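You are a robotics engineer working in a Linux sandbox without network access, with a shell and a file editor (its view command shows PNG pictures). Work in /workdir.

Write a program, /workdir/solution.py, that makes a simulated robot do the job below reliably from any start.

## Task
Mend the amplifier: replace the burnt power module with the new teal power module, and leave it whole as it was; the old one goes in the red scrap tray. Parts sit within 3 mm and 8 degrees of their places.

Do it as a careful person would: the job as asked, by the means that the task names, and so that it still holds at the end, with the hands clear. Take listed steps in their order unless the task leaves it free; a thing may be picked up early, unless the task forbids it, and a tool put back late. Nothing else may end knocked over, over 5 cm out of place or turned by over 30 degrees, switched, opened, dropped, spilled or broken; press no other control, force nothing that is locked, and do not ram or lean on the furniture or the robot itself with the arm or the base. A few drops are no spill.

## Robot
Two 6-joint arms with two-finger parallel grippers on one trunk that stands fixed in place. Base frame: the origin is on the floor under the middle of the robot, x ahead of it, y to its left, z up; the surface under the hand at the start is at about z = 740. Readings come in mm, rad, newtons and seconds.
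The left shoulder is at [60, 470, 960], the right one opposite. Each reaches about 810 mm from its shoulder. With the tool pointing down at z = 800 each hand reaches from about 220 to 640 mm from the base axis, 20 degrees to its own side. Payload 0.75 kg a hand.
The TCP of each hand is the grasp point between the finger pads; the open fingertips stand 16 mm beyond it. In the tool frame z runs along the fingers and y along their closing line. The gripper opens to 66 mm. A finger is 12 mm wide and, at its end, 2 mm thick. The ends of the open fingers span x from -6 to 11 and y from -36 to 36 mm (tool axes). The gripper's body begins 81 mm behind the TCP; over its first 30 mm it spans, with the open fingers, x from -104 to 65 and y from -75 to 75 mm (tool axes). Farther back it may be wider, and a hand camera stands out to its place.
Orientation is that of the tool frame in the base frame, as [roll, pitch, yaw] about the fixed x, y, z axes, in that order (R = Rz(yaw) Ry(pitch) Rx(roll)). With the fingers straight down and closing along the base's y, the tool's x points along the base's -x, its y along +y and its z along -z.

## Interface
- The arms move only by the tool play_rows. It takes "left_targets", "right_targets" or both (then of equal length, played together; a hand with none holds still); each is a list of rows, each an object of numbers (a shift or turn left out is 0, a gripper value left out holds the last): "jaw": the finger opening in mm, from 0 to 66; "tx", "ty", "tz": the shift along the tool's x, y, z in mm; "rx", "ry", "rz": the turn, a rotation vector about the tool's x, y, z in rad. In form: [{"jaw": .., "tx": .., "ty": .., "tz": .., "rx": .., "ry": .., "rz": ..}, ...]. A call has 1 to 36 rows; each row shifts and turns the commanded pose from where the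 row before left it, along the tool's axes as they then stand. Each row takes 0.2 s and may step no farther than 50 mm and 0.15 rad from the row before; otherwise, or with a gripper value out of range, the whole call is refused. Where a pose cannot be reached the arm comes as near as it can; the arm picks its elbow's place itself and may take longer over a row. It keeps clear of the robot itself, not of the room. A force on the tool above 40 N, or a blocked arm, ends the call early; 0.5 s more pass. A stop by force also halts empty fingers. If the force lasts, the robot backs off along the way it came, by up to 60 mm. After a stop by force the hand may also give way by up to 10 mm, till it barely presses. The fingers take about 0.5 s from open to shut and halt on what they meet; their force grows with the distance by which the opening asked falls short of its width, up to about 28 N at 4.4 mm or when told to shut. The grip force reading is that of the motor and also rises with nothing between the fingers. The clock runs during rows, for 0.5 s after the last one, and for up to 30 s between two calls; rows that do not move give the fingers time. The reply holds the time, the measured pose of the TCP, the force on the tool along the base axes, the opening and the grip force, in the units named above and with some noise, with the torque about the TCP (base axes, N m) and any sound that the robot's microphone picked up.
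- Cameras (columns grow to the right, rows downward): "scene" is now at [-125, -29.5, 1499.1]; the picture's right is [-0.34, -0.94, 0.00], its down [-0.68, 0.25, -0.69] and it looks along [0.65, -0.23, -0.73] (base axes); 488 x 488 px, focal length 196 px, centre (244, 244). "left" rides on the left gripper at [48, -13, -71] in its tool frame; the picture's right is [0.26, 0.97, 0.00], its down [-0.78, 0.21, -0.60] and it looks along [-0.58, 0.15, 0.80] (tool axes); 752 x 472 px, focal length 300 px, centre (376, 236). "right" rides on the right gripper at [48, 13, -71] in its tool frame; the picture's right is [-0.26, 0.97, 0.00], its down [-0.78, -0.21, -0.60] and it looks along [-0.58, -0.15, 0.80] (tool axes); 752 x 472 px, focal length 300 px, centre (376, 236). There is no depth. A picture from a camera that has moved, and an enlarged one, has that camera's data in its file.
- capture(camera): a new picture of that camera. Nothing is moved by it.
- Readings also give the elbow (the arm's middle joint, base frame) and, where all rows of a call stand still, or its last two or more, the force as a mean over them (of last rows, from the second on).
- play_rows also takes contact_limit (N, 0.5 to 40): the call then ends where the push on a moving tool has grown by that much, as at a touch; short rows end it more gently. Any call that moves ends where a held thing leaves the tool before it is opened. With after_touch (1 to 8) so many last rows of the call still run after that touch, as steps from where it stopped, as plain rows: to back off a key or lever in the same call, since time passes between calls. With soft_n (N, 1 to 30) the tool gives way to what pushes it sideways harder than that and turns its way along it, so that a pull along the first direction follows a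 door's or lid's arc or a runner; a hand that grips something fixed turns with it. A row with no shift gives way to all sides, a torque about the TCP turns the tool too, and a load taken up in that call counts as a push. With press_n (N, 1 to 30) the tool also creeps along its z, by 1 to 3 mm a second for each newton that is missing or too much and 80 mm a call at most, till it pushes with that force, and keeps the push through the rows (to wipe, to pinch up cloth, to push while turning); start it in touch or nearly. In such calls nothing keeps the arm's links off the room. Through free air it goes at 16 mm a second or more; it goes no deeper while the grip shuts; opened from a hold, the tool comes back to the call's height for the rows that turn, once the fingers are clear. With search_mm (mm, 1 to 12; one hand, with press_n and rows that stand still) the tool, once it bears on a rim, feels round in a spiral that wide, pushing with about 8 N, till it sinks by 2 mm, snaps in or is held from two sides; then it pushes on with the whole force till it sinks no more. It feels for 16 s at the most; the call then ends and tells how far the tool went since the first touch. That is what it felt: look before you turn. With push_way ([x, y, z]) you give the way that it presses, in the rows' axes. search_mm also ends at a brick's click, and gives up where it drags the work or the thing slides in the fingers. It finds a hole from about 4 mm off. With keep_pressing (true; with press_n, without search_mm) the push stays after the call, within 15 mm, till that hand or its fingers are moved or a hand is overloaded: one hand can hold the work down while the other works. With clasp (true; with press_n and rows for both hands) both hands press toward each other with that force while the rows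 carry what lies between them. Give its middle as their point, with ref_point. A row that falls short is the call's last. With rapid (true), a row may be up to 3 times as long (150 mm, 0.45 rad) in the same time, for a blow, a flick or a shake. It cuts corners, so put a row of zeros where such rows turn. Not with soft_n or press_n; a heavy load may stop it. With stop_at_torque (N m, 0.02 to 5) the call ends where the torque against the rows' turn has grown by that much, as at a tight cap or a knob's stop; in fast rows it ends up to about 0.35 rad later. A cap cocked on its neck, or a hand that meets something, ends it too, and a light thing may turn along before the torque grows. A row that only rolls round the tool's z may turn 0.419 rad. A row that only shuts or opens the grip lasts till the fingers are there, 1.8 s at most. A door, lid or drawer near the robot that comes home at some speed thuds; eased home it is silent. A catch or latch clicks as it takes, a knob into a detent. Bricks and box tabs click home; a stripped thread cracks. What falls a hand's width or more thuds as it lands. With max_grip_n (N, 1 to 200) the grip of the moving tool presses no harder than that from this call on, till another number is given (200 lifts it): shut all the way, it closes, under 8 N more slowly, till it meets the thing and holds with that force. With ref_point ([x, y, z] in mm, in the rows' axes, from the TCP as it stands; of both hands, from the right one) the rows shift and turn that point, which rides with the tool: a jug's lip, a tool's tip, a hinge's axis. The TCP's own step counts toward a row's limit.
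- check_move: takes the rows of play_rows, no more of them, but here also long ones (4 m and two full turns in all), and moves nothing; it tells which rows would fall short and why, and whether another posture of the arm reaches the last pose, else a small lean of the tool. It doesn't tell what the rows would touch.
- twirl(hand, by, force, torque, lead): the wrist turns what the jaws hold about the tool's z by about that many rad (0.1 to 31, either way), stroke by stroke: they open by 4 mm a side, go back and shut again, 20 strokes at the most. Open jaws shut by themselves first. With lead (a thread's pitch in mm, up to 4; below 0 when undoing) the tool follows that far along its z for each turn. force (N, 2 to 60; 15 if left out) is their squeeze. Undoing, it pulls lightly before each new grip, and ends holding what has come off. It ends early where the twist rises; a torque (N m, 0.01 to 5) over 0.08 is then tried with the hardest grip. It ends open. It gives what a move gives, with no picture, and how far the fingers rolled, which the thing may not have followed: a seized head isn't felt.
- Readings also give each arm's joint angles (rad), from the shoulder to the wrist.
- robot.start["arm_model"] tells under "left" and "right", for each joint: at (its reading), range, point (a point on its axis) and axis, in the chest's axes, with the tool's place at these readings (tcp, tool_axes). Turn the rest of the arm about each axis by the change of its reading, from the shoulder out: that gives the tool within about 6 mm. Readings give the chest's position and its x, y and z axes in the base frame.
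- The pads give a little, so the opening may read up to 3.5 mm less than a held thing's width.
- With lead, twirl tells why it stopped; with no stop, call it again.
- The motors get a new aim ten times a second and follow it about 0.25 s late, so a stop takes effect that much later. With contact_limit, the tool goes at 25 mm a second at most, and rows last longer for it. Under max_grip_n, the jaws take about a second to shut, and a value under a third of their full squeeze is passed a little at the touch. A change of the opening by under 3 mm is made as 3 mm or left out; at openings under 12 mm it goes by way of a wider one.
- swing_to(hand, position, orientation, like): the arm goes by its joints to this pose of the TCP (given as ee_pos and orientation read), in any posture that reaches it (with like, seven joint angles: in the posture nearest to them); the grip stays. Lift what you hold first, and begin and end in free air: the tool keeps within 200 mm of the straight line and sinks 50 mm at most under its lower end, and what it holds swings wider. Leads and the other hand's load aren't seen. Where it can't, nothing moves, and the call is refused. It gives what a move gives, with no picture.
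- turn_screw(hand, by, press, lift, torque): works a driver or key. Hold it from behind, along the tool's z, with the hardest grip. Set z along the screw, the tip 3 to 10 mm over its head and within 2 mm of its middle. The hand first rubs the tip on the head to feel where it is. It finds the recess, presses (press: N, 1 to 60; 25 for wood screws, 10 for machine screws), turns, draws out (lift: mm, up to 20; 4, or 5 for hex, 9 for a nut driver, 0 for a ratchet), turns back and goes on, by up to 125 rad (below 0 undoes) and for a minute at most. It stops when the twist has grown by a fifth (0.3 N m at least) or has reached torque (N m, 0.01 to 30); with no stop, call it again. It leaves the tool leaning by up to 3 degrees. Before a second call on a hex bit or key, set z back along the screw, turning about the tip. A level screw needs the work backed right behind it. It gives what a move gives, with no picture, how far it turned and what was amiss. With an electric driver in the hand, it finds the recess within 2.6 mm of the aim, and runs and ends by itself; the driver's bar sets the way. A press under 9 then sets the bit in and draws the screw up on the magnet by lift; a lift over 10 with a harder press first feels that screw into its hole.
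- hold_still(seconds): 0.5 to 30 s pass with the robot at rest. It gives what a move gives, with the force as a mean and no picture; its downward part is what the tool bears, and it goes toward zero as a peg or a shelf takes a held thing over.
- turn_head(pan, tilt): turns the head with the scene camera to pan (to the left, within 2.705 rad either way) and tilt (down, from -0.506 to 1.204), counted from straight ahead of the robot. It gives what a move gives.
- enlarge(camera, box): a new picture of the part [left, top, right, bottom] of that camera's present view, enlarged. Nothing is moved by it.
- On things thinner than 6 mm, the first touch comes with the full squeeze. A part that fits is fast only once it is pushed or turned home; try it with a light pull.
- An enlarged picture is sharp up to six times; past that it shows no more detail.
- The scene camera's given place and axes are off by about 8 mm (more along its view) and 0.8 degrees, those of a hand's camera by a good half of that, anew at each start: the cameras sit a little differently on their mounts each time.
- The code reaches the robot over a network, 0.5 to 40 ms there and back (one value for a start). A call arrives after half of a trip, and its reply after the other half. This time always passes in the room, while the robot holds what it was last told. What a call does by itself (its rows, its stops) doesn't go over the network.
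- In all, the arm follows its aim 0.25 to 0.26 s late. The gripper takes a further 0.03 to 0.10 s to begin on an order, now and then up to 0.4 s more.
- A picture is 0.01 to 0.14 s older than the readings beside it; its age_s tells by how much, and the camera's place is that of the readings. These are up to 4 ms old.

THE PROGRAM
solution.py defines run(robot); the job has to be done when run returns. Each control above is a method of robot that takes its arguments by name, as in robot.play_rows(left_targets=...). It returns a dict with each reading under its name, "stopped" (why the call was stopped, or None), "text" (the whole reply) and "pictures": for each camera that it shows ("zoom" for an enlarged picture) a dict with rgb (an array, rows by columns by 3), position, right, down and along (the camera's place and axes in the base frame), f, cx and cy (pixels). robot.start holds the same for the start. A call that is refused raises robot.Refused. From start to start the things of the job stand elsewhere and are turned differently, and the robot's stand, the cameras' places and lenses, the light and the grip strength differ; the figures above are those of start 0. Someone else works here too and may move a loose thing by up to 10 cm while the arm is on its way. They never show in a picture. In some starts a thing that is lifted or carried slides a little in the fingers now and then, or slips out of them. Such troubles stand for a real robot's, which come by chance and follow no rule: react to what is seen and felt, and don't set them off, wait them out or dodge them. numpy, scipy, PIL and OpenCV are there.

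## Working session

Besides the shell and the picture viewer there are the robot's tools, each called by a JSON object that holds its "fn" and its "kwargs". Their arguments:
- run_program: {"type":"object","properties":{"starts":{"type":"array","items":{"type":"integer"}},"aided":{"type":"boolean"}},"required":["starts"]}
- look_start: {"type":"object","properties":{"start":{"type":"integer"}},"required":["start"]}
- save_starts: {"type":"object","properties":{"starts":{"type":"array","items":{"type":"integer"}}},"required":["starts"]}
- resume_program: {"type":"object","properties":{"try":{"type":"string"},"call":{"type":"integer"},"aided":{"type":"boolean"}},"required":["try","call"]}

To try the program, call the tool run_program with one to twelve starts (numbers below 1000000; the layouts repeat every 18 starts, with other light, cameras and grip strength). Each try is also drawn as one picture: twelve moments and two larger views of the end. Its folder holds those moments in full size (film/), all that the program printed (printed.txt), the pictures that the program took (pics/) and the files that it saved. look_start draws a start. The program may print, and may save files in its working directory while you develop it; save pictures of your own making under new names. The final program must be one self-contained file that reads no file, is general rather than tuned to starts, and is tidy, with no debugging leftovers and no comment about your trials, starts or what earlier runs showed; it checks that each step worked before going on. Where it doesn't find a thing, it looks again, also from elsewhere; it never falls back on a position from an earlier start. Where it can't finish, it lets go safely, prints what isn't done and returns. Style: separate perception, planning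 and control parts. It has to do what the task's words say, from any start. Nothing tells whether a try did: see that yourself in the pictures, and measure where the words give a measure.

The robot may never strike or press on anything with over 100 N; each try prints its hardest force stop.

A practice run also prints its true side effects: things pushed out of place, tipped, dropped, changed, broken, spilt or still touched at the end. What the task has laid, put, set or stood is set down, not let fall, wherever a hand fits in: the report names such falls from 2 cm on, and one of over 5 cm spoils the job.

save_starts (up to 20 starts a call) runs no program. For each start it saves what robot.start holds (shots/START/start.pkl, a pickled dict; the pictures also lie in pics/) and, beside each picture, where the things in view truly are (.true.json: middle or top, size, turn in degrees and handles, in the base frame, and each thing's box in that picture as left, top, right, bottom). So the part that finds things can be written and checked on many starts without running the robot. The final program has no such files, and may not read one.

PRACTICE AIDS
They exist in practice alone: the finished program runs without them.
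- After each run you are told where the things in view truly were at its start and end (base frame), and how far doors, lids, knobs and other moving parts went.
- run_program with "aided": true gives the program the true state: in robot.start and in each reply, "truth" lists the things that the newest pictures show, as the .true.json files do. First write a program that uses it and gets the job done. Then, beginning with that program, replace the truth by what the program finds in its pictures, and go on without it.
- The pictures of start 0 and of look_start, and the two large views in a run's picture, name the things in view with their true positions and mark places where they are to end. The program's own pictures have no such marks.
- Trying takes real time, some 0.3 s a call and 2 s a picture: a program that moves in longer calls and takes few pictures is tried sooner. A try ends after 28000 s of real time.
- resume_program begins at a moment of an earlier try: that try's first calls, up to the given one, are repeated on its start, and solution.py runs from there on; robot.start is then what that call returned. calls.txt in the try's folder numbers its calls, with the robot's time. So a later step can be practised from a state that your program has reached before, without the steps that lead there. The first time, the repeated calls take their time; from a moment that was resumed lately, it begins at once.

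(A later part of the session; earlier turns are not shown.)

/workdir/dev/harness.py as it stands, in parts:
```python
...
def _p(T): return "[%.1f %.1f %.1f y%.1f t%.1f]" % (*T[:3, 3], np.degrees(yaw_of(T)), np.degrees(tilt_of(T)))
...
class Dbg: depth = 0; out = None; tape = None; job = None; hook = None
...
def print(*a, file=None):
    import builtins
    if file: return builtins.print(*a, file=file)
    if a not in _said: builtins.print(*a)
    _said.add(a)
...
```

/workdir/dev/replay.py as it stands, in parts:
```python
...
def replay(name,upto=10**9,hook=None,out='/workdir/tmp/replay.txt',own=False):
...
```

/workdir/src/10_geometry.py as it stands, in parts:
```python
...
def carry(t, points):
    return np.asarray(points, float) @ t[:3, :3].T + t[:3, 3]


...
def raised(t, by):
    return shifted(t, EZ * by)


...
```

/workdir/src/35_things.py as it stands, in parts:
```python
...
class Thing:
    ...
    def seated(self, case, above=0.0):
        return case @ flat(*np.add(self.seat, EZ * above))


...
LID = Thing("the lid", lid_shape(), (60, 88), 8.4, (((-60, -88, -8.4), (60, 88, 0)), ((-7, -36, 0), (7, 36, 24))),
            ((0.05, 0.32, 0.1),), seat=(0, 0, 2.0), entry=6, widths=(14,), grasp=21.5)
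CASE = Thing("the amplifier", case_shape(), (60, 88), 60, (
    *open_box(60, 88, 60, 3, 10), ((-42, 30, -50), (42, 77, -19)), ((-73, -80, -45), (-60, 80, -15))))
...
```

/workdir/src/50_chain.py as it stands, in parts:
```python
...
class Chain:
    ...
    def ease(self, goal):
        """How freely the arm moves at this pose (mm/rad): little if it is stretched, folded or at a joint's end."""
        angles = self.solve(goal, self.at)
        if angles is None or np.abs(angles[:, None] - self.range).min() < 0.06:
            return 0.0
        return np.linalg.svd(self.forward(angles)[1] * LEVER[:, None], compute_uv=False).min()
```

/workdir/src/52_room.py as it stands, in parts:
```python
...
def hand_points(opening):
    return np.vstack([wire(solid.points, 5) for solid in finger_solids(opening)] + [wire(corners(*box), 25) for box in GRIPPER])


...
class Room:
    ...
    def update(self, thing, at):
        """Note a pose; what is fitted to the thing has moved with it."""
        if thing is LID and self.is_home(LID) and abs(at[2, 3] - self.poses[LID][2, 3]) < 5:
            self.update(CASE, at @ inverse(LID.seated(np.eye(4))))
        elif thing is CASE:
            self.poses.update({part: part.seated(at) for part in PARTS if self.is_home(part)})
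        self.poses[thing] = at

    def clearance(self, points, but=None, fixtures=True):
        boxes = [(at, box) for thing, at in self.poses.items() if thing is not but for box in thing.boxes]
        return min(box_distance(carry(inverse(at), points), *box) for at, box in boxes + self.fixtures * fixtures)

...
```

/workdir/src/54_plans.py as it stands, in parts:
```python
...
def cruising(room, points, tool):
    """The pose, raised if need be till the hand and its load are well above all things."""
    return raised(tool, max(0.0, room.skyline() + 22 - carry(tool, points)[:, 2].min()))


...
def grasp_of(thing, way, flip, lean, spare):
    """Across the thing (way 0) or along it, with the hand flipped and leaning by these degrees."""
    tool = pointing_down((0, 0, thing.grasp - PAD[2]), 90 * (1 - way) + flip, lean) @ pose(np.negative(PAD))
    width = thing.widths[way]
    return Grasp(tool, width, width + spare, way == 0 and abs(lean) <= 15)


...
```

```bash
cd /workdir; cat src/20_edges.py src/40_view.py src/45_cameras.py
```

```text
# ---------------------------------------------------------------------------
# Perception: fitting edge models to pictures
# ---------------------------------------------------------------------------

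BRIGHT = np.array([1, 1, 1]) / 3.0     # colour steps across an edge, on log(r, g, b)
BLUE = np.array([-0.5, -1.5, 2.0])
RED = np.array([1.0, -1.0, 0.0])
TEAL = np.array([-1.0, 0.5, 0.5])
GREY = np.array([1.5, -3.0, 1.5])
ANY = np.zeros(3)                      # a step either way


class Picture:
    """One camera picture with its lens data."""

    def __init__(self, data):
        self.rgb = np.asarray(data["rgb"])
        self.f, self.centre = float(data["f"]), np.array([data["cx"], data["cy"]], float)
        self.size = np.array(self.rgb.shape[1::-1])
        self.pose = np.eye(4)
        axes = np.column_stack([data["right"], data["down"], data["along"]])
        self.pose[:3, :3] = Rotation.from_matrix(axes).as_matrix()
        self.pose[:3, 3] = data["position"]
        self.plain = self.rgb.astype(np.float32)
        self.log = np.log(self.plain + 20)
        self._blurred = {}

    def blurred(self, sigma):
        if sigma not in self._blurred:
            self._blurred[sigma] = cv2.GaussianBlur(self.log, (0, 0), sigma)
        return self._blurred[sigma]

    def project(self, points):
        return self.centre + self.f * points[..., :2] / np.maximum(points[..., 2:], 1.0)

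    def rays(self, pixels):
        xy = (np.asarray(pixels, float) - self.centre) / self.f
        return np.concatenate([xy, np.ones_like(xy[..., :1])], -1)

    def inside(self, pixels, margin=3):
        return np.all((pixels > margin) & (pixels < self.size - margin), -1)


def sample(image, pixels):
    """The image's values at these places."""
    places = (pixels.reshape(-1, 2) - 0.5).astype(np.float32)
    count = len(places)
    places = np.resize(places, (count // 512 + 1, 512, 2))
    values = cv2.remap(image, places, None, cv2.INTER_LINEAR, borderMode=cv2.BORDER_REPLICATE)
    return values.reshape(-1, *image.shape[2:])[:count].reshape(*pixels.shape[:-1], *image.shape[2:])


class Solid:
    """A convex body that hides what is behind it."""

    def __init__(self, points):
        self.points = np.asarray(points, float)
        self.planes = np.unique(ConvexHull(self.points).equations.round(6), axis=0)

    def hides(self, eye, points):
        at_eye = self.planes[:, :3] @ eye + self.planes[:, 3]
        rate = (points - eye) @ self.planes[:, :3].T
        cross = -at_eye / np.where(np.abs(rate) < 1e-9, 1e-9, rate)
        enter = np.where(rate <= -1e-9, cross, 0).max(1)
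        leave = np.where(rate > -1e-9, cross, 1).min(1)
        return np.maximum(enter, 0) < np.minimum(leave, 1)


def block(low, high):
    return Solid(corners(low, high))


class Shape:
    """A thing as its visible edges: points, each with the edge's direction, the side on which
    its colour step falls, and the way that it has to face the camera, if any.
    Echoes are shifts after which many of the edges match again."""

    def __init__(self, step, echoes=()):
        self.step, self.echoes = step, echoes
        self.data = np.zeros((0, 5, 3))
        self.solids = []

    def _add(self, *columns):
        rows = np.stack(np.broadcast_arrays(*[np.asarray(c, float) for c in columns]), 1)
        self.data = np.concatenate([self.data, rows])

    def line(self, a, b, side, colour, facing=(0, 0, 0)):
        a, b = np.asarray(a, float), np.asarray(b, float)
        count = max(2, round(np.linalg.norm(b - a) / self.step))
        self._add(a + np.outer((np.arange(count) + 0.5) / count, b - a), unit(b - a), side, colour, facing)

    def rectangle(self, half_x, half_y, z, colour, corner=1.0, middle=(0, 0)):
        x, y = middle
        for s in (-1, 1):
            self.line((x + s * half_x, y - half_y + corner, z), (x + s * half_x, y + half_y - corner, z), s * EX, colour)
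            self.line((x - half_x + corner, y + s * half_y, z), (x + half_x - corner, y + s * half_y, z), s * EY, colour)

    def circle(self, middle, radius, colour):
        angles = np.linspace(0, 2 * np.pi, max(12, round(2 * np.pi * radius / self.step)), endpoint=False)
        out = np.column_stack([np.cos(angles), np.sin(angles), 0 * angles])
        self._add(middle + radius * out, np.cross(EZ, out), out, colour, (0, 0, 0))

    def visible(self, seen, screens=()):
        """The edge points in view when the thing has the pose `seen` in the camera's frame.
        Screens are (solids, pose in the camera's frame) of other things."""
        points, facing = self.data[:, 0], self.data[:, 4]
        to_eye = unit(inverse(seen)[:3, 3] - points)
        keep = (np.sum(facing * to_eye, 1) > 0.08) | ~facing.any(1)
        keep &= carry(seen, points)[:, 2] > 15
        for solids, at in [(self.solids, seen), *screens]:
            eye = inverse(at)[:3, 3]
            there = carry(inverse(at) @ seen, points + 0.6 * to_eye)
            for solid in solids:
                keep &= ~solid.hides(eye, there)
        return self.data[keep]


def project_edges(picture, rows, turn, shift):
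    """Places and normals in the picture (towards the falling side), for one pose or many."""
    points, along, side = (rows[:, k] @ np.swapaxes(turn, -1, -2) for k in range(3))
    points = points + shift[..., None, :]
    ray = points[..., :2] / np.maximum(points[..., 2:], 1.0)
    along, side = (v[..., :2] - ray * v[..., 2:] for v in (along, side))
    normal = unit(np.stack([-along[..., 1], along[..., 0]], -1))
    normal *= np.where(np.sum(normal * side, -1, keepdims=True) < 0, -1, 1)
    return points, picture.centre + picture.f * ray, normal


def step_strength(fall, colour):
    return np.where(colour.any(-1), np.sum(fall * colour, -1), np.abs(fall).max(-1) * 0.7)


def find_edges(picture, pixels, normal, colour, reach):
    """For each model point, how far along its normal the edge lies, and how clear that is."""
    pitch = max(0.5, reach / 12)
    gap = max(2, round(1.0 / pitch))
    steps = np.arange(-round(reach / pitch) - gap - 2, round(reach / pitch) + gap + 3) * pitch
    tangent = normal[:, ::-1] * (1, -1)
    line = pixels[:, None] + steps[None, :, None] * normal[:, None]
    comb = np.stack([line + k * tangent[:, None] for k in (-2, 0, 2)])
    profile = sample(picture.log if pitch < 1 else picture.blurred(round(pitch)), comb).mean(0)
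    strength = step_strength(profile[:, :-2 * gap] - profile[:, 2 * gap:], colour[:, None])
    offsets = steps[gap:-gap]
    peak = np.zeros(strength.shape, bool)
    peak[:, 2:-2] = (strength[:, 2:-2] >= strength[:, 1:-3]) & (strength[:, 2:-2] > strength[:, 3:-1])
    merit = np.tanh(strength / 0.35) * np.exp(-0.5 * (offsets / (0.7 * reach)) ** 2) * peak
    best = np.clip(merit.argmax(1), 2, len(offsets) - 3)
    index = np.arange(len(best))
    clear = np.clip((strength[index, best] - 0.03) / 0.12, 0, 1) * peak[index, best]
    if pitch >= 1:
        return offsets[best], clear
    profile = sample(picture.plain, comb).mean(0)
    fall = profile[:, :-2 * gap] - profile[:, 2 * gap:]
    near = best[:, None] + np.arange(-2, 3)
    height = np.sum(fall[index[:, None], near] * unit(fall[index, best])[:, None], -1)
    slope, bend = height @ (np.arange(-2, 3) / 10), height @ (np.array([2, -1, -2, -1, 2]) / 7)
    return offsets[best] + pitch * np.clip(-slope / np.minimum(bend, -1e-3), -2, 2), clear


class Fit:
    """A pose in the camera's frame, the share of visible model points that lie on an edge, and their number."""

    def __init__(self, seen, share=0.0, count=0):
        self.seen, self.share, self.count = seen, share, count

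    def merit(self):
        return self.share * np.sqrt(self.count)


def refine(views, seen, prior, sigma, screens=(), reaches=(12, 8, 5, 3, 3)):
    """Move the pose `seen` till the model lies on the pictures' edges.
    Views are (picture, shape), all taken from one place."""
    share, count = 0.0, 0
    for reach in reaches:
        found = []
        for picture, shape in views:
            rows = shape.visible(seen, screens)
            _, pixels, normal = project_edges(picture, rows, seen[:3, :3], seen[:3, 3])
            keep = picture.inside(pixels, reach + 2)
            if keep.any():
                offset, clear = find_edges(picture, pixels[keep], normal[keep], rows[keep, 3], reach)
                target = (pixels[keep] + offset[:, None] * normal[keep] - picture.centre) / picture.f
                found.append((rows[keep, 0], normal[keep], target, clear, np.full(len(clear), picture.f)))
        if sum(len(part[0]) for part in found) < 12:
            return Fit(seen)
        local, normal, target, clear, focal = map(np.concatenate, zip(*found))
        for _ in range(4):
            points = carry(seen, local)
            ray = points[:, :2] / points[:, 2:]
            miss = focal * np.sum((target - ray) * normal, 1)
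            pull = np.column_stack([normal, -np.sum(normal * ray, 1)]) * (focal / points[:, 2])[:, None] @ seen[:3, :3]
            jacobian = np.hstack([pull, np.cross(local, pull)])
            scale = reach / 4
            weight = clear / (1 + (miss / scale) ** 2) ** 2 / scale ** 2 * min(1.0, 100 / len(miss))
            step = np.linalg.solve(jacobian.T * weight @ jacobian + np.diag(sigma ** -2),
                                   jacobian.T @ (weight * miss) - six(inverse(prior) @ seen) / sigma ** 2)
            seen = seen @ pose(step[:3], step[3:])
        count = len(miss)
        share = float(np.mean(np.minimum(2 * clear, 1) * (np.abs(miss) < 1.3)))
    return Fit(seen, share, count)


def coarse_scores(picture, rows, poses, blur):
    """How well each of many poses lies on the blurred picture's edges."""
    _, pixels, normal = project_edges(picture, rows, poses[:, :3, :3], poses[:, :3, 3])
    image = picture.blurred(blur)
    fall = sample(image, pixels - 1.3 * blur * normal) - sample(image, pixels + 1.3 * blur * normal)
    return np.mean(np.tanh(step_strength(fall, rows[:, 3]) / 0.4) * picture.inside(pixels), 1)


def search(picture, shape, guesses, sigma, screens=(), blur=4, tries=6):
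    """The best fit among many guessed poses, of which the first is the likeliest."""
    rows = shape.visible(guesses[0], screens)
    if len(rows) < 12:
        return Fit(guesses[0])
    rows = rows[np.linspace(0, len(rows) - 1, min(len(rows), 120)).astype(int)]
    scores = coarse_scores(picture, rows, guesses, blur)
    starts = [0, *np.argsort(-scores)[:tries]]
    reaches = (3 * blur, 2 * blur, 5, 3, 3)
    fits = [refine([(picture, shape)], guesses[k], guesses[k], sigma, screens, reaches) for k in starts]
    best = max(fits, key=Fit.merit)
    for echo in shape.echoes * 3:
        guess = best.seen @ pose(echo)
        best = max(best, refine([(picture, shape)], guess, guess, sigma, screens, (5, 3, 3)), key=Fit.merit)
    return best


def scatter(sigma, count):
    """Small random poses with this spread; the first is no change."""
    draws = np.random.default_rng(0).normal(size=(count, 6)) * sigma
    draws[0] = 0
    out = np.tile(np.eye(4), (count, 1, 1))
    out[:, :3, :3] = Rotation.from_rotvec(draws[:, 3:]).as_matrix()
    out[:, :3, 3] = draws[:, :3]
    return out




# ---------------------------------------------------------------------------
# Perception: finding things
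# ---------------------------------------------------------------------------

CELL = 2.5                  # of top views
PAPER = (0.2, 0.12, 0.11)   # its tint
LIKELY, SURE, CERTAIN = 0.45, 0.7, 0.88     # shares of a model's edges that are seen
BENCH = ((200, -630), (660, 170))           # where things may lie


def tints(rgb):
    log = np.log(rgb + 8.0)
    return log[..., [0, 2]] - log[..., 1:2]


def mat_tint(picture):
    """The commonest tint of a picture's lighter parts."""
    green = picture.plain[..., 1]
    values = tints(picture.plain)[green > 0.6 * np.percentile(green, 80)]
    counts, reds, blues = np.histogram2d(*values.T, bins=60, range=[(-0.7, 0.5), (-0.9, 0.3)])
    red, blue = np.unravel_index(cv2.GaussianBlur(counts, (0, 0), 1).argmax(), counts.shape)
    return np.median(values[np.abs(values - (reds[red], blues[blue])).max(1) < 0.07], 0)


@functools.lru_cache(maxsize=None)
def outline_kernel(half_x, half_y, yaw):
    """Rewards the inside of a turned rectangle and punishes a band round it."""
    reach = int((np.hypot(half_x, half_y) + 12) / CELL)
    x, y = np.mgrid[-reach:reach + 1, -reach:reach + 1] * CELL
    out = np.maximum(abs(x * np.cos(yaw) + y * np.sin(yaw)) - half_x, abs(y * np.cos(yaw) - x * np.sin(yaw)) - half_y)
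    inside, band = out < 0, (out > 1) & (out < 10)
    return (inside / inside.sum() - band / band.sum()).astype(np.float32)


class View:
    """A picture, its camera's pose in the room, the mat's tint in it, and what hides parts of it."""

    def __init__(self, picture, place, mat, screens=()):
        self.picture, self.place, self.mat, self.screens = picture, place, mat, list(screens)

    def hide(self, thing, at):
        self.screens.append((thing.solids, inverse(self.place) @ at))

    def locate(self, thing, guess, slack, trust=None):
        """Fit a thing near a guessed pose in the room, which may be off by `slack`."""
        prior = inverse(self.place) @ guess
        pixels = self.picture.f * slack[0] / max(np.linalg.norm(prior[:3, 3]), 50)
        blur = int(np.clip(round(pixels / 4), 2, 6))
        trust = 2 * slack if trust is None else trust
        fit = search(self.picture, thing.shape, prior @ scatter(slack, 2500), trust, self.screens, blur)
        fit.pose = self.place @ fit.seen
        fit.sure = fit.share > SURE and fit.count > 0.13 * len(thing.shape.data)
        return fit

    def top_view(self, height, area):
        """A grid over an area of a level plane: its points, their tints, and which of them are in view."""
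        (x0, y0), (x1, y1) = area
        x, y = np.mgrid[x0:x1:CELL, y0:y1:CELL]
        points = np.stack([x, y, np.full_like(x, height)], -1)
        local = carry(inverse(self.place), points)
        pixels = self.picture.project(local)
        seen = self.picture.inside(pixels, 1) & (local[..., 2] > 10)
        for solids, at in self.screens:
            for solid in solids:
                seen &= ~solid.hides(inverse(at)[:3, 3], carry(inverse(at), local).reshape(-1, 3)).reshape(seen.shape)
        colours = sample(cv2.GaussianBlur(self.picture.plain, (0, 0), 0.8), pixels)
        glaring = (colours[..., :1] > 245) & (colours[..., 1:2] > 200)
        return points, np.where(glaring, PALE[:2], tints(colours) - self.mat), seen

    def candidates(self, thing, height, area, count):
        """Level poses at which the colours match the thing's outline, the likeliest first."""
        border = np.hypot(*thing.half) + 10
        points, colours, seen = self.top_view(height, (np.subtract(area[0], border), np.add(area[1], border)))
        likes = [np.exp(-0.5 * (np.linalg.norm(colours - tint[:2], axis=-1) / tint[2]) ** 4) for tint in thing.tints]
        like = np.max(likes, 0) if likes else np.linalg.norm(colours, axis=-1) > 0.15
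        like = np.where(seen, like, 0.3).astype(np.float32)
        yaws = np.radians(np.arange(-90, 90, 7.5))
        scores = np.array([cv2.filter2D(like, -1, outline_kernel(*thing.half, yaw)) for yaw in yaws])
        best = scores.max(0) * np.all((points[..., :2] > area[0]) & (points[..., :2] < area[1]), -1)
        for _ in range(count):
            cell = np.unravel_index(best.argmax(), best.shape)
            if best[cell] < 0.25:
                return
            yield flat(*points[cell], yaws[scores[(slice(None), *cell)].argmax()])
            best[np.linalg.norm(points - points[cell], axis=-1) < 1.5 * min(thing.half)] = 0

    def sightings(self, thing, area):
        """Fits of the thing in this area, the best first."""
        searches = [(spread((5, 5, 4), (1.5, 1.5, 5)), spread((15, 15, 12), (3, 3, 15)))]
        if thing.topples:
            searches += [(spread(3, (15, 20, 10)), spread((10, 10, 6), 30))]
        fits = []
        for height in thing.levels:
            for guess in self.candidates(thing, height, area, 5):
                fit = max((self.locate(thing, guess, *how) for how in searches), key=lambda fit: fit.share)
                fit.level = height
                if abs(fit.pose[2, 3] - height) < 0.08 * np.linalg.norm(fit.seen[:3, 3]) + 10 and fit.share > LIKELY:
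                    fits.append(fit)
                    if fit.sure and fit.share > CERTAIN:
                        break
        return sorted(fits, key=lambda fit: -fit.share * (1 + fit.sure))

    def places(self, thing):
        """Rough places of the thing anywhere on the bench, with the height taken as known."""
        eye = self.place[:3, 3]
        for fit in self.sightings(thing, BENCH)[:3]:
            ray = fit.pose[:3, 3] - eye
            yield flat(*(eye + ray * (fit.level - eye[2]) / ray[2]), wrap(yaw_of(fit.pose), np.pi))

    def spot(self, thing, guess, reach=140, slack=None):
        """The thing's pose, at the guessed place or round it; None if it is not seen."""
        if slack is None:
            slack = spread(3, (1.5, 1.5, 3)) if thing.seat else spread((3, 3, 0.7), (0.25, 0.25, 3))
        fits = [self.locate(thing, guess, slack, 3 * slack)]
        if reach and not (fits[0].sure and fits[0].share > CERTAIN):
            fits += self.sightings(thing, (guess[:2, 3] - reach, guess[:2, 3] + reach))
        best = max(fits, key=lambda fit: fit.share * fit.sure)
        return twin_near(best.pose, guess) if best.sure else None

    def bare_mat(self):
        """A grid over the bench: where it shows bare mat, and where the dark grey robot is in the way."""
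        points, colours, seen = self.top_view(TABLE, BENCH)
        colours = cv2.medianBlur(colours.astype(np.float32), 3)
        bare = seen & (np.linalg.norm(colours, axis=-1) < 0.13)
        light = sample(self.picture.plain[..., 1], self.picture.project(carry(inverse(self.place), points)))
        robot = (np.linalg.norm(colours - PALE[:2], axis=-1) < 0.12) & (light < 0.65 * np.median(light[bare]))
        robot = cv2.morphologyEx(robot.astype(np.uint8), cv2.MORPH_OPEN, np.ones((3, 3)))
        return points, bare, cv2.dilate(robot, np.ones((9, 9))) > 0

    def backdrop(self, area):
        """The two ends of the foot of a large pale thing that stands behind the work, if there is one."""
        points, colours, seen = self.top_view(TABLE, area)
        pale = seen & (np.linalg.norm(colours - PAPER[:2], axis=-1) < PAPER[2])
        _, labels, stats, _ = cv2.connectedComponentsWithStats(pale.astype(np.uint8))
        far = [k for k in np.unique(labels[-12:]) if k and stats[k, cv2.CC_STAT_WIDTH] * CELL > 120]
        if not far:
            return None
        cells = points[np.isin(labels, far)][:, :2]
        hull = ConvexHull(cells)
        ends = cells[hull.simplices[hull.equations[:, 0] < -0.8]]
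        lengths = np.linalg.norm(ends[:, 0] - ends[:, 1], axis=1)
        if not len(ends) or lengths.max() < 60:
            return None
        first, last = sorted(ends[lengths.argmax()], key=lambda end: end[1])
        along = unit(last - first)
        front = cells[(cells - first) @ (along[1], -along[0]) < 25]
        return first + along * ((front - first) @ along).min(), first + along * ((front - first) @ along).max()
# ---------------------------------------------------------------------------
# Perception: the cameras
# ---------------------------------------------------------------------------

def frame_round(lens, points):
    """The box of the picture that holds these points, or None if it is nearly the whole."""
    pixels = np.clip(lens.project(points), 0, lens.size)
    part = max((np.ptp(pixels, axis=0) / lens.size).max(), 0.2)
    if part > 0.8:
        return None
    half = part * lens.size / 2
    middle = np.clip((pixels.min(0) + pixels.max(0)) / 2, half, lens.size - half)
    return [int(round(v)) for v in (*(middle - half), *(middle + half))]


class Camera:
    def __init__(self, robot, name):
        self.robot, self.name = robot, name
        self.lens = Picture(robot.start["pictures"][name])

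    def picture(self, place, points=None):
        """A new picture; enlarged round these points in the room, if any are given."""
        box = None if points is None else frame_round(self.lens, carry(inverse(place), points))
        if box is None:
            return Picture(self.robot.capture(camera=self.name)["pictures"][self.name])
        return Picture(self.robot.enlarge(camera=self.name, box=box)["pictures"]["zoom"])


class Head(Camera):
    """The scene camera: it sees the whole bench, but roughly."""

    def __init__(self, robot):
        super().__init__(robot, "scene")
        self.place = self.lens.pose
        self.grid, self.bare = None, False

    def look(self):
        (x0, y0), (x1, y1) = BENCH
        picture = self.picture(self.place, corners((x0 - 20, y0 - 10, TABLE), (x1 + 20, y1 + 10, TABLE)))
        return View(picture, self.place, mat_tint(picture))

    def map_mat(self, view):
        """Note where the mat is bare; what the robot hides stays as it was last seen."""
        self.grid, bare, hidden = view.bare_mat()
        self.bare = bare | (hidden & self.bare)

    def correct(self, seen, true):
        self.place = shifted(self.place, (true - seen)[:3, 3] * (1, 1, 0))


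class Eye(Camera):
    """The camera on a hand. Its place on the hand is measured on the fingers' outlines."""

    def __init__(self, robot, arm):
        super().__init__(robot, arm.side)
        self.arm = arm
        self.mount = inverse(arm.read_pose) @ self.lens.pose
        self.mat = mat_tint(self.lens)

    def look(self, points=None):
        place = self.arm.tool @ self.mount
        fingers = (finger_solids(round(self.arm.opening)), inverse(self.mount))
        return View(self.picture(place, points), place, self.mat, [fingers])

    def fit_mount(self, views):
        """Takes (picture, opening) pairs; tells whether the fingers were seen in them."""
        given, views = inverse(self.mount), [(picture, finger_shape(opening)) for picture, opening in views]
        rough = search(*views[-1], given @ scatter(spread(5, 0.3), 4000), spread(10, 0.5), blur=5)
        fit = refine(views, rough.seen, given, spread(4, 0.3), reaches=(5, 3, 3, 2))
        if fit.share > SURE:
            self.mount = inverse(fit.seen)
        return fit.share > SURE


def fit_offsets(chain, sightings, height):
    """From sightings (read angles, pose in the tool's frame) of one thing that lies level at a
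    known height: the joints' offsets, the thing's pose, and the worst miss in mm."""
    def misses(x):
        gaps = [gap(flat(x[6], x[7], height, x[8]), chain.forward(angles + x[:6])[0] @ seen) for angles, seen in sightings]
        return np.r_[(np.array(gaps) / spread(0.6, 0.2)).ravel(), x[:6] / np.radians([0.3, 1.5, 2, 3, 3, 3])]

    first = chain.forward(sightings[0][0])[0] @ sightings[0][1]
    start = np.r_[np.zeros(6), first[:2, 3], yaw_of(first)]
    best = least_squares(misses, start, loss="soft_l1", f_scale=2.0, x_scale=[0.01] * 6 + [1, 1, 0.01])
    return best.x[:6], flat(best.x[6], best.x[7], height, best.x[8]), 0.6 * np.abs(best.fun[:-6]).max()
```

```bash
cd /workdir; cat dev/harness.py dev/x2.py dev/L.sh dev/sub.py dev/replay.py dev/t30.py dev/t38.py; ls dev
```

```text
# ======================= development harness (not part of the program) =======================
import os, pickle, time, traceback
np.set_printoptions(precision=1, suppress=True, linewidth=220, floatmode="fixed")
class Tape:
    """Records all replies; can replay the first calls of an earlier try."""
    def __init__(s, robot, source=None, upto=10**9):
        s.robot, s.n, s.tape, s.source, s.upto, s.truth = robot, 0, [], source, upto, {}
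        s.Refused = robot.Refused if robot else type("Refused", (Exception,), {})
        if source: s.old = pickle.load(open(source + "/tape.pkl", "rb"))
        s.start = s.dress(s.old[0], 0) if source else robot.start
        s.keep("start", {}, s.start)
    def dress(s, rec, n):
        r = dict(rec[2]); r["pictures"] = {k: {**v, "rgb": cv2.imdecode(v["png"], 1)} for k, v in r.get("pictures", {}).items()}; return r
    def keep(s, name, kw, r):
        q = dict(r); q["pictures"] = {k: {**{a: b for a, b in v.items() if a != "rgb"}, "png": v["png"] if "png" in v else cv2.imencode(".png", np.ascontiguousarray(v["rgb"]))[1]} for k, v in (r.get("pictures") or {}).items()}
        s.tape.append((name, kw, q))
        for t in r.get("truth") or []:
            if "centre" in t: s.truth[t["name"]] = (s.n, t)
    def __getattr__(s, name):
        def call(**kw):
            s.n += 1
            if s.source and s.n <= s.upto:
                if s.n >= len(s.old): raise SystemExit("end of tape")
                if s.old[s.n][0] != name: raise SystemExit(f"tape differs at {s.n}: {s.old[s.n][0]} / {name}")
                if "refused" in s.old[s.n][2]: s.tape.append(s.old[s.n]); raise s.Refused(s.old[s.n][2]["refused"])
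                r = s.dress(s.old[s.n], s.n)
            else:
                try: r = getattr(s.robot, name)(**kw)
                except s.Refused as e:
                    s.tape.append((name, kw, {"refused": str(e)})); raise
            s.keep(name, kw, r); return r
        return call
TRUE = {"the lid": "amplifier lid", "the amplifier": "amplifier", "the new module": "teal power module", "the burnt module": "burnt power module",
        "the heat sink": "heat sink", "the scrap tray": "red scrap tray", "the carrier": "module carrier"}
def _p(T): return "[%.1f %.1f %.1f y%.1f t%.1f]" % (*T[:3, 3], np.degrees(yaw_of(T)), np.degrees(tilt_of(T)))
def _t(T): return _p(T @ DOWN)
def _d(v): v = np.array(v); v[3:] = np.degrees(v[3:]); return " ".join("%.1f" % x for x in v)
def _f(v):
    if isinstance(v, Thing): return v.name[4:]
    if isinstance(v, np.ndarray) and v.shape == (4, 4): return _p(v) if v[2, 2] > 0 else "T" + _t(v)
    if isinstance(v, Grasp): return f"grasp{_t(v.tool)} w{v.width} o{v.opening} {v.fits_case}"
    if isinstance(v, (int, float, bool, str, np.floating, np.bool_, type(None))): return str(v)
    return "."
class Dbg: depth = 0; out = None; tape = None; job = None; hook = None
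def log(*a): print("%4d" % Dbg.tape.n, " " * Dbg.depth + " ".join(map(str, a)), file=Dbg.out)
def _wrap(owner, name, after=None, enter=True):
    fn = owner[name] if isinstance(owner, dict) else getattr(owner, name)
    def w(*a, **k):
        if enter: log(name, *[x for x in map(_f, a) if x != "."]); Dbg.depth += 1
        try: r = fn(*a, **k)
        except Exception as e:
            if not getattr(e, "told", 0): log("!!", name, repr(e)[:300]); e.told = 1
            raise
        finally: Dbg.depth -= enter
        if after: after(r, *a, **k)
        return r
    if isinstance(owner, dict): owner[name] = w
    else: setattr(owner, name, w)
def _arm(tag):
    def after(r, arm, goal=None, *a, **k):
        goal = a[-1] if tag == "glide" and a else goal
        log(arm.side[0], tag, *([a[0]] if tag == "lean" else []), _t(arm.tool), "miss", _d(gap(goal, arm.tool)) if isinstance(goal, np.ndarray) else "", "F", arm.force.round().astype(int), "w", arm.opening, *([r] if r is not None else []), *(arm.sounds[-1:] if tag == "lean" else []))
    return after
def _truth(thing):
    n, t = Dbg.tape.truth.get(TRUE[thing.name], (None, None))
    return "" if t is None or n != Dbg.tape.n else "true(%.0f %.0f %.0f y%.0f t%.0f)" % (*t["centre"], wrap(t["yaw"] + 90, 180), t["tilt"])
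_said = set()
def print(*a, file=None):
    import builtins
    if file: return builtins.print(*a, file=file)
    if a not in _said: builtins.print(*a)
    _said.add(a)
def install():
    for n in ("glide", "settle", "lean", "jaws"): _wrap(Arm, n, _arm(n), False)
    for n, v in list(vars(Job).items()):
        if callable(v) and n not in ("__init__", "run", "guesses", "reachable_place"): _wrap(Job, n)
    for n, v in list(vars(Hand).items()):
        if callable(v) and n not in ("__init__", "look", "travel", "check_grip", "confirm"): _wrap(Hand, n)
    _wrap(Hand, "check_grip", lambda r, h: log("grip", _d(six(h.grasp.tool @ h.grip)), "load", _p(h.load), _truth(h.held)), False)
    _wrap(Hand, "confirm", None, False)
    def loc(r, v, thing, *a, **k): v.best = max(getattr(v, "best", (0, 0)), (round(r.share, 2), r.count)); v.fits = getattr(v, "fits", []) + [(thing, r)]
    _wrap(View, "locate", loc, False)
    def spot(r, v, thing, *a, **k):
        log("spot", _f(thing), _f(r), v.best, len(v.fits), _truth(thing)); v.best = (0, 0)
        if Dbg.hook: Dbg.hook(v, thing, r)
    _wrap(View, "spot", spot, False)
    g = globals()
    _wrap(g, "plan_grasp", lambda r, *a: log(_f(r)), False)
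    _wrap(g, "fit_offsets", lambda r, *a: log("offsets", np.degrees(r[0]), _p(r[1]), "miss %.1f" % r[2]), False)
_run = run
def run(robot, source=None, upto=10**9, out="log.txt"):
    source, upto = (source, upto) if source else globals().get("RESUME", (None, 0))
    Dbg.out = open(out, "w", buffering=1); Dbg.tape = Tape(robot, source, upto); install()
    try:
        Dbg.job = Job(Dbg.tape); Dbg.job.run()
    except Exception:
        log(traceback.format_exc()); print(traceback.format_exc()[-400:])
    finally:
        if robot: pickle.dump(Dbg.tape.tape, open("tape.pkl", "wb"))
        log("cpu", time.process_time())
# dev only: open the fingers once in mid-air, to practise the recovery
import os
_DROPS = {}
_lift = Hand.lift
def _drop_lift(self, start):
    key = (self.held.name, self.room.is_aside.__self__.poses and bool(is_near(self.origin, self.held.seated(self.room.poses[CASE]), 8, 10)))
    seed = int(abs(self.arm.robot.start["left_ee_pos"][0] * 10))
    which = [(SINK.name, True), (OLD.name, True), (NEW.name, False), (SINK.name, False), (LID.name, True), (NEW.name, False)][seed % 6]
    if key == which and key not in _DROPS:
        _DROPS[key] = 1
        rng = np.random.default_rng(seed)
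        self.arm.glide(raised(start, 25), pace=10)
        self.arm.glide(shifted(start, (*rng.uniform(-8, 8, 2), rng.uniform(35, 55))) @ pose(turn=(0, rng.uniform(-.12, .12), 0)), pace=10)
        self.arm.jaws(self.grasp.width + 6); self.arm.jaws(self.grasp.width + 6); self.arm.glide(raised(self.arm.tool, 25)); self.arm.jaws(0)
        log("DROP", key); print("DROP", key)
        raise Trouble("dropped")
    return _lift(self, start)
Hand.lift = _drop_lift
#!/bin/bash
# L.sh run from to [grep -v pattern]
awk -v a=$2 -v b=$3 '$1>=a && $1<=b' /workdir/runs/$1/log.txt | grep -v -E "${4:-r glide|jaws|let_go|back_off}" | sed -E 's/ F \[[^]]*\] w [0-9.]+//; s/ +/ /g' | cut -c1-135
import glob
def sub(f,a,b):
    f=glob.glob(f'/workdir/src/{f}*')[0] if f[0].isdigit() else f
    s=open(f).read(); assert s.count(a)==1,(f,s.count(a),a); open(f,'w').write(s.replace(a,b))
def cut(f,a,b,new):
    f=glob.glob(f'/workdir/src/{f}*')[0] if f[0].isdigit() else f
    s=open(f).read(); i=s.index(a); j=s.index(b,i+1) if b else len(s); open(f,'w').write(s[:i]+new+s[j:])
"""replay a try offline with the present sources: replay(run, upto) -> namespace"""
import glob,sys,io
def replay(name,upto=10**9,hook=None,out='/workdir/tmp/replay.txt',own=False):
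    src=open(f'/workdir/runs/{name}/solution.py').read() if own else ''.join(open(f).read()+'\n\n' for f in sorted(glob.glob('/workdir/src/*.py')))+open('/workdir/dev/harness.py').read()
    import types; m=types.ModuleType('sol'); sys.modules['sol']=m; g=m.__dict__; exec(compile(src,'sol','exec'),g)
    g['Dbg'].hook=hook
    class Stop:
        Refused=type('Refused',(Exception,),{})
        def __bool__(s): return False
        def __getattr__(s,n): raise SystemExit('stop')
    try: g['run'](Stop(),f'/workdir/runs/{name}',upto,out)
    except SystemExit as e: print('replay:',e)
    return m
import pickle,sys
t=pickle.load(open(f'runs/{sys.argv[1]}/tape.pkl','rb'))
for n in range(int(sys.argv[2]),int(sys.argv[3])):
    name,kw,r=t[n]
    if name in('capture','enlarge'): continue
    tr=[x for x in r.get('truth') or [] if any(k in x['name'] for k in sys.argv[4:]) and 'centre' in x]
    print(n,r.get('right_ee_pos'),r.get('right_gripper_width'),r.get('heard') or '',*['%s(%.0f %.0f %.0f y%.0f t%.0f)'%(x['name'][:5],*x['centre'],x['yaw'],x['tilt']) for x in tr])
import sys,numpy as np
from replay import replay
m=replay('026_start45',72,own=True); globals().update({k:v for k,v in vars(m).items() if not k.startswith('__') and k!='print'})
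job=Dbg.job; room=job.room; h=job.right
at,box=room.fixtures[-1]; print(m._p(at),box, carry(at,[[0,0,0],[0,box[1][1],0]]))
pts=h.points; here=h.arm.tool
for e in(0,30,60,90): print(e,room.clearance(carry(raised(cruising(room,pts,here),e),pts)))
pl=job.reachable_place(free_places(room,h.chain,h.held,job.head.grid,job.head.bare)); print(m._p(pl))
goal=raised(pl,25)@inverse(h.grip)
for extra in(0,30):
    first,last=(raised(cruising(room,pts,end),extra) for end in(here,goal)); print([round(room.clearance(carry(s,pts))) for s in between(first,last,12)])
print({k.name:m._p(v) for k,v in room.poses.items()})
L.sh
S.py
__pycache__
a1.py
a2.py
collect.py
dl.py
e1.py
e10.py
e11.py
e2.py
e3.py
e4.py
e5.py
e6.py
e7.py
e8.py
e9.py
fing.py
harness.py
ortho.py
rec.py
replay.py
sub.py
t1.py
t10.py
t11.py
t12.py
t13.py
t14.py
t15.py
t16.py
t17.py
t18.py
t19.py
t2.py
t20.py
t21.py
t22.py
t23.py
t24.py
t3.py
t30.py
t31.py
t32.py
t33.py
t34.py
t35.py
t36.py
t37.py
t38.py
t4.py
t5.py
t6.py
t7.py
t8.py
t9.py
tp.py
vs.py
x1.py
x2.py
xl.py
```

```bash
cd /workdir; ls runs/027_start53; cat runs/027_start53/printed.txt | head -60; wc -l runs/027_start53/log.txt
```

```text
calls.txt
film
film.png
log.txt
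pics
printed.txt
solution.py
tape.pkl
DROP ('the lid', True)
take off the lid: dropped
Not done: refit the lid
653 runs/027_start53/log.txt
```

```bash
cd /workdir; grep -n 'fit lid' runs/027_start53/log.txt | head; dev/L.sh 027_start53 250 345 'r glide|jaws|let_go|back_off|lean|settle'
```

```text
343: 269  fit lid
381: 294  fit lid
419: 318  fit lid
457: 349  fit lid
495: 380  fit lid
533: 411  fit lid
571: 442  fit lid
609: 473  fit lid
 250 grip 0.2 0.7 0.4 0.6 -0.9 0.2 load [445.0 -43.7 786.9 y1.8 t0.1] true(455 -59 797 y0 t0)
 251 push_home [445.2 -43.2 772.8 y1.9 t0.0]
 266 fit heat sink
 266 observe heat sink
 266 observe amplifier
 268 spot amplifier [444.4 -15.3 800.0 y1.9 t0.2] (0.99, 270) 1 true(449 -30 770 y0 t0)
 269 spot heat sink [445.3 -43.2 772.5 y1.9 t0.1] (0.98, 255) 1 true(456 -58 782 y0 t0)
 269 persist refit the lid
 269 fit lid
 269 gauge_case lid
 269 observe amplifier
 271 spot amplifier [444.4 -15.1 800.3 y1.8 t0.2] (0.96, 265) 1 true(449 -30 770 y0 t0)
 271 grasp[0.0 2.8 21.5 y90.0 t0.0] w14 o28 True
 271 observe lid
 273 spot lid [427.2 -379.3 748.3 y-89.7 t0.3] (1.0, 301) 1 true(428 -392 756 y89 t0)
 273 pick lid
 273 grasp[0.0 2.8 21.5 y90.0 t0.0] w14 o28 True
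 273 close_on lid grasp[0.0 2.8 21.5 y90.0 t0.0] w14 o28 True
 276 spot lid [427.9 -379.4 748.2 y-89.7 t0.4] (0.92, 246) 1 true(428 -392 756 y89 t0)
 280 spot lid [428.0 -379.4 747.9 y-89.6 t0.3] (0.9, 229) 1 true(428 -392 756 y89 t0)
 281 lift T[430.8 -379.5 768.4 y0.6 t0.4]
 283 grip 0.1 0.1 0.9 0.8 -0.5 -0.0 load [424.1 -380.9 827.4 y-88.9 t0.3] true(425 -394 835 y-90 t1)
 283 park
 284 can_bring [428.0 -379.4 747.9 y-89.6 t0.0]
 286 grip 0.1 0.1 0.9 0.8 -0.5 0.0 load [430.7 -378.9 773.4 y-89.5 t0.1] true(431 -392 782 y89 t0)
 286 lower_onto [428.0 -379.4 747.9 y-89.6 t0.0]
 294 fit lid
 294 gauge_case lid
 294 observe amplifier
 296 spot amplifier [444.5 -15.3 800.1 y1.8 t0.2] (0.95, 221) 1 true(449 -30 770 y0 t0)
 296 grasp[0.0 2.8 21.5 y90.0 t0.0] w14 o28 True
 296 observe lid
 298 spot lid [426.2 -378.9 748.2 y-89.8 t0.4] (1.0, 267) 1 true(427 -392 756 y89 t0)
 298 pick lid
 298 grasp[0.0 2.8 21.5 y90.0 t0.0] w14 o28 True
 298 close_on lid grasp[0.0 2.8 21.5 y90.0 t0.0] w14 o28 True
 301 spot lid [426.8 -378.7 748.2 y-89.8 t0.4] (0.94, 240) 1 true(427 -392 756 y89 t0)
 304 spot lid [426.8 -378.5 747.8 y-89.8 t0.2] (0.88, 231) 1 true(427 -392 756 y89 t0)
 305 lift T[429.7 -378.5 769.9 y0.1 t0.2]
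 307 grip 0.1 -0.0 -0.7 0.3 -0.3 0.0 load [423.8 -379.5 828.9 y-89.7 t0.5] true(424 -393 837 y89 t0)
 307 park
 308 can_bring [426.8 -378.5 747.8 y-89.8 t0.0]
 310 grip 0.1 -0.0 -0.7 0.3 -0.2 0.1 load [428.4 -378.1 773.3 y-89.4 t0.2] true(428 -391 782 y89 t0)
 310 lower_onto [426.8 -378.5 747.8 y-89.8 t0.0]
 318 fit lid
 318 gauge_case lid
 318 observe amplifier
 320 spot amplifier [444.5 -15.1 799.9 y1.9 t0.1] (0.96, 221) 1 true(449 -30 770 y0 t0)
 320 grasp[0.0 2.8 21.5 y90.0 t0.0] w14 o28 True
 320 observe lid
 322 spot lid [425.3 -379.8 748.2 y-90.1 t0.4] (1.0, 273) 1 true(426 -392 756 y89 t0)
 322 pick lid
 322 grasp[0.0 2.8 21.5 y90.0 t0.0] w14 o28 True
 322 close_on lid grasp[0.0 2.8 21.5 y90.0 t0.0] w14 o28 True
 325 spot lid [425.8 -379.6 748.1 y-90.1 t0.4] (0.92, 245) 1 true(426 -392 756 y89 t0)
 334 spot lid [425.8 -379.6 747.5 y-90.0 t0.4] (0.89, 230) 1 true(426 -392 756 y89 t0)
 335 lift T[428.4 -379.1 768.3 y-0.2 t0.5]
 337 grip 0.0 0.2 1.6 0.5 -0.2 -0.1 load [424.2 -379.3 830.1 y-90.1 t0.7] true(425 -392 838 y88 t0)
 337 park
 338 can_bring [425.8 -379.6 747.5 y-90.0 t0.0]
 340 grip 0.0 0.2 1.6 0.5 -0.2 -0.1 load [429.5 -377.6 775.7 y-90.2 t0.4] true(430 -391 784 y88 t0)
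 340 lower_onto [425.8 -379.6 747.5 y-90.0 t0.0]
```

View /workdir/runs/027_start53/film.png

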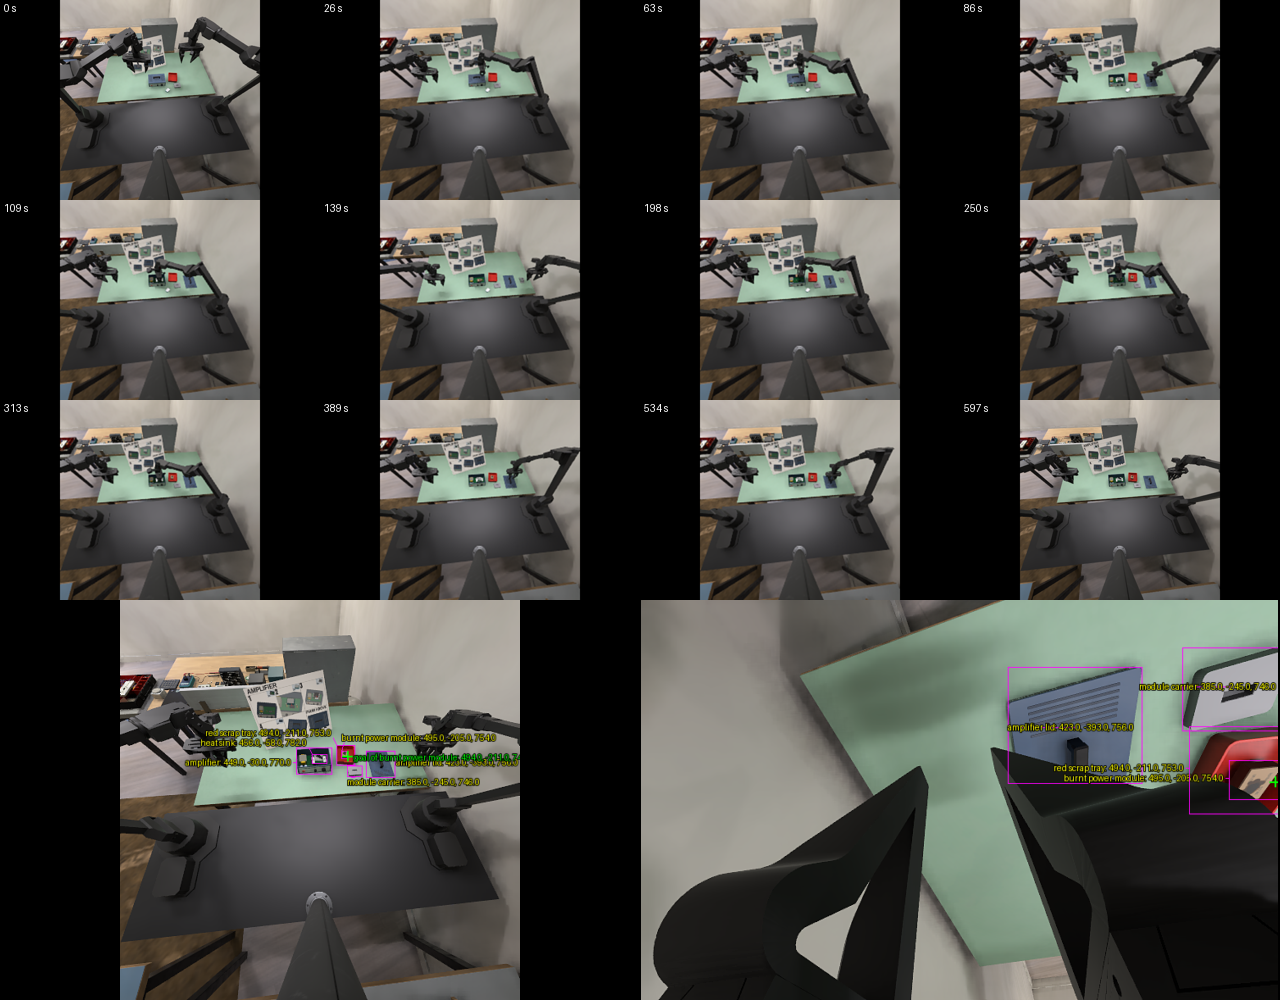

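```bash
cd /workdir; cat > dev/t39.py <<'E'
import sys,numpy as np
from replay import replay
m=replay('027_start53',273,own=True); globals().update({k:v for k,v in vars(m).items() if not k.startswith('__') and k!='print'})
job=Dbg.job; room=job.room; h=job.right; chain=h.chain
print({k.name:m._p(v) for k,v in room.poses.items()})
at,box=room.fixtures[-1]; print(m._p(at),box, carry(at,[[0,0,0],[0,box[1][1],0]]))
at=room.poses[LID]; case=room.poses[CASE]
for flip in (0,180):
  for lean in (0,15,-15,30,-30):
    g=grasp_of(LID,0,flip,lean,14); pts=hand_points(g.opening)
    t=at@g.tool; s=LID.seated(case)@g.tool
    print(flip,lean,'pick clr %.1f ease %.1f %.1f'%(room.clearance(carry(t,pts),LID),chain.ease(t),chain.ease(raised(cruising(room,pts,t),15))),
      'seat clr %.1f ease %.1f %.1f'%(room.clearance(carry(s,pts),LID),chain.ease(s),chain.ease(raised(cruising(room,pts,s),15))))
import cv2
cv2.imwrite('tmp/m.png',cv2.resize(job.head.bare[::-1,::-1].astype(np.uint8)*255,None,fx=3,fy=3,interpolation=0))
E
PYTHONPATH=$PYTHONPATH:dev:. python3 dev/t39.py; dev/L.sh 027_start53 1 75 'r glide|jaws|let_go|back_off|lean|settle'
```

```text
DROP ('the lid', True)
take off the lid: dropped
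replay: stop
{'the amplifier': '[444.4 -15.1 800.3 y1.8 t0.0]', 'the scrap tray': '[489.7 -198.2 762.8 y81.7 t0.0]', 'the carrier': '[376.7 -228.7 752.0 y1.3 t0.0]', 'the lid': '[427.2 -379.3 748.3 y-89.7 t0.0]', 'the burnt module': '[488.9 -189.3 765.3 y81.1 t0.0]', 'the new module': '[445.3 -43.1 772.9 y1.8 t0.0]', 'the heat sink': '[445.3 -43.1 772.7 y1.8 t0.0]'}
[711.9 -152.9 740.0 y19.3 t18.0] ((0, -10, 0), (100, np.float64(383.5319445318514), 290)) [[ 711.9 -152.9  740.0]
 [ 585.2  209.1  740.0]]
0 0 pick clr 13.2 ease 39.8 49.8 seat clr 14.5 ease 13.1 0.0
0 15 pick clr 12.0 ease 55.4 57.9 seat clr 15.1 ease 0.0 0.0
0 -15 pick clr 12.0 ease 17.9 30.8 seat clr 13.4 ease 34.3 33.1
0 30 pick clr 11.4 ease 53.6 57.0 seat clr 14.1 ease 0.0 0.0
0 -30 pick clr 11.4 ease 8.0 12.6 seat clr 13.3 ease 37.2 38.5
180 0 pick clr 13.2 ease 0.0 0.0 seat clr 14.5 ease 17.7 13.7
180 15 pick clr 12.0 ease 0.0 0.0 seat clr 13.4 ease 35.4 34.4
180 -15 pick clr 12.0 ease 0.0 0.0 seat clr 15.1 ease 0.0 0.0
180 30 pick clr 11.4 ease 0.0 0.0 seat clr 13.4 ease 37.1 38.5
180 -30 pick clr 11.4 ease 0.0 0.0 seat clr 14.1 ease 0.0 0.0
 2 l glide [281.5 299.5 1003.1 y-0.1 t0.2] miss -1.5 0.5 -3.1 0.2 0.1 0.1
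 5 calibrate_camera
 6 calibrate_camera
 10 calibrate_joints lid [457.7 -20.5 802.0 y0.7 t0.0]
 12 spot lid [462.9 -36.0 806.2 y-1.9 t4.5] (0.97, 389) 1 true(455 -30 810 y0 t0)
 12 offsets [ 0.0 -0.1 -0.2 4.5 -0.5 -0.0] [445.2 -20.6 802.0 y-2.4 t0.0] miss 0.0
 14 spot lid [452.7 -17.6 802.7 y-2.4 t0.4] (0.99, 373) 1 true(455 -30 810 y0 t0)
 14 offsets [-0.0 -0.3 0.2 4.5 -0.3 -3.7] [444.9 -15.5 802.0 y1.3 t0.0] miss 0.2
 16 spot lid [444.9 -15.5 801.9 y1.3 t0.2] (0.93, 475) 1 true(455 -30 810 y0 t0)
 16 offsets [ 0.0 -0.3 0.1 4.5 -0.2 -3.8] [444.6 -15.4 802.0 y1.3 t0.0] miss 0.5
 18 spot lid [444.3 -15.0 802.1 y1.3 t0.2] (1.0, 451) 1 true(455 -30 810 y0 t0)
 18 offsets [-0.0 -0.2 -0.0 4.6 -0.1 -3.9] [444.4 -15.0 802.0 y1.4 t0.0] miss 0.4
 18 persist take off the lid
 18 set_aside lid
 18 observe lid
 20 spot lid [444.1 -15.0 802.0 y1.3 t0.1] (1.0, 456) 1 true(455 -30 810 y0 t0)
 20 pick lid
 20 grasp[0.0 0.4 21.9 y90.0 t15.0] w14 o28 True
 20 close_on lid grasp[0.0 0.4 21.9 y90.0 t15.0] w14 o28 True
 23 spot lid [444.0 -14.8 802.4 y1.5 t0.1] (0.98, 241) 1 true(455 -30 810 y0 t0)
 29 spot lid [444.0 -14.8 802.1 y1.6 t0.2] (0.92, 210) 1 true(455 -30 810 y0 t0)
 30 unplug 12
 31 lift T[444.0 -14.5 823.3 y91.3 t14.9]
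 37 DROP ('the lid', True)
 37 !! lift Trouble('dropped')
 37 recover
 37 end_brace
 41 set_aside lid
 41 observe lid
 43 spot lid None (0.33, 231) 2 true(459 -18 816 y1 t0)
 45 spot lid None (0.39, 254) 2 true(459 -18 816 y1 t0)
 49 spot lid [447.9 -3.3 808.0 y2.2 t0.2] (0.89, 362) 1 true(459 -18 816 y1 t0)
 49 pick lid
 49 grasp[0.0 0.4 21.9 y90.0 t15.0] w14 o28 True
 49 close_on lid grasp[0.0 0.4 21.9 y90.0 t15.0] w14 o28 True
 52 spot lid [447.3 -3.4 808.7 y2.1 t0.4] (0.95, 230) 1 true(459 -18 816 y1 t0)
 58 spot lid [447.6 -2.7 808.0 y2.3 t0.1] (0.89, 211) 1 true(459 -18 816 y1 t0)
 65 lift T[448.1 -3.0 830.2 y92.2 t14.6]
 67 grip 0.2 0.7 -0.6 0.7 -0.5 0.1 load [447.1 -3.8 841.3 y2.4 t0.1] true(459 -19 850 y1 t0)
 67 park
 68 can_bring [430.0 -380.0 748.4 y-90.0 t0.0]
 70 grip 0.1 0.7 -3.2 0.5 -0.2 -0.1 load [434.8 -379.3 774.0 y-90.7 t0.6] true(434 -392 782 y88 t1)
 70 lower_onto [430.0 -380.0 748.4 y-90.0 t0.0]
```

```bash
cd /workdir; grep -n '!!' runs/027_start49/log.txt runs/026_start37/log.txt runs/024_start3/log.txt | cut -c1-200
```

```text
runs/027_start49/log.txt:52:  42     !! lift Trouble('dropped')
runs/027_start49/log.txt:364: 286    !! glide Trouble('stopped in row 7 (right hand): the held thing left the tool; the commanded pose is now the measured one')
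runs/027_start49/log.txt:428: 346     !! glide Trouble('stopped in row 9 (right hand): the held thing left the tool; the commanded pose is now the measured one')
runs/026_start37/log.txt:439: 359     !! glide Trouble('stopped in row 9 (right hand): the held thing left the tool; the commanded pose is now the measured one')
runs/024_start3/log.txt:344: 260     !! check_case_past_lid Trouble('the amplifier is no longer seen where it was')
runs/024_start3/log.txt:350: 265    !! check_grip Trouble('the lid is not seen in the fingers')
runs/024_start3/log.txt:356: 270    !! check_grip Trouble('the lid is not seen in the fingers')
runs/024_start3/log.txt:362: 275    !! check_grip Trouble('the lid is not seen in the fingers')
runs/024_start3/log.txt:367: 279    !! glide Trouble('stopped in row 16 (right hand): the held thing left the tool; the commanded pose is now the measured one')
runs/024_start3/log.txt:398: 303     !! glide Trouble('stopped in row 8 (right hand): the held thing left the tool; the commanded pose is now the measured one')
runs/024_start3/log.txt:429: 329     !! glide Trouble('stopped in row 8 (right hand): the held thing left the tool; the commanded pose is now the measured one')
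runs/024_start3/log.txt:470: 360     !! check_case_past_lid Trouble('the amplifier is no longer seen where it was')
```

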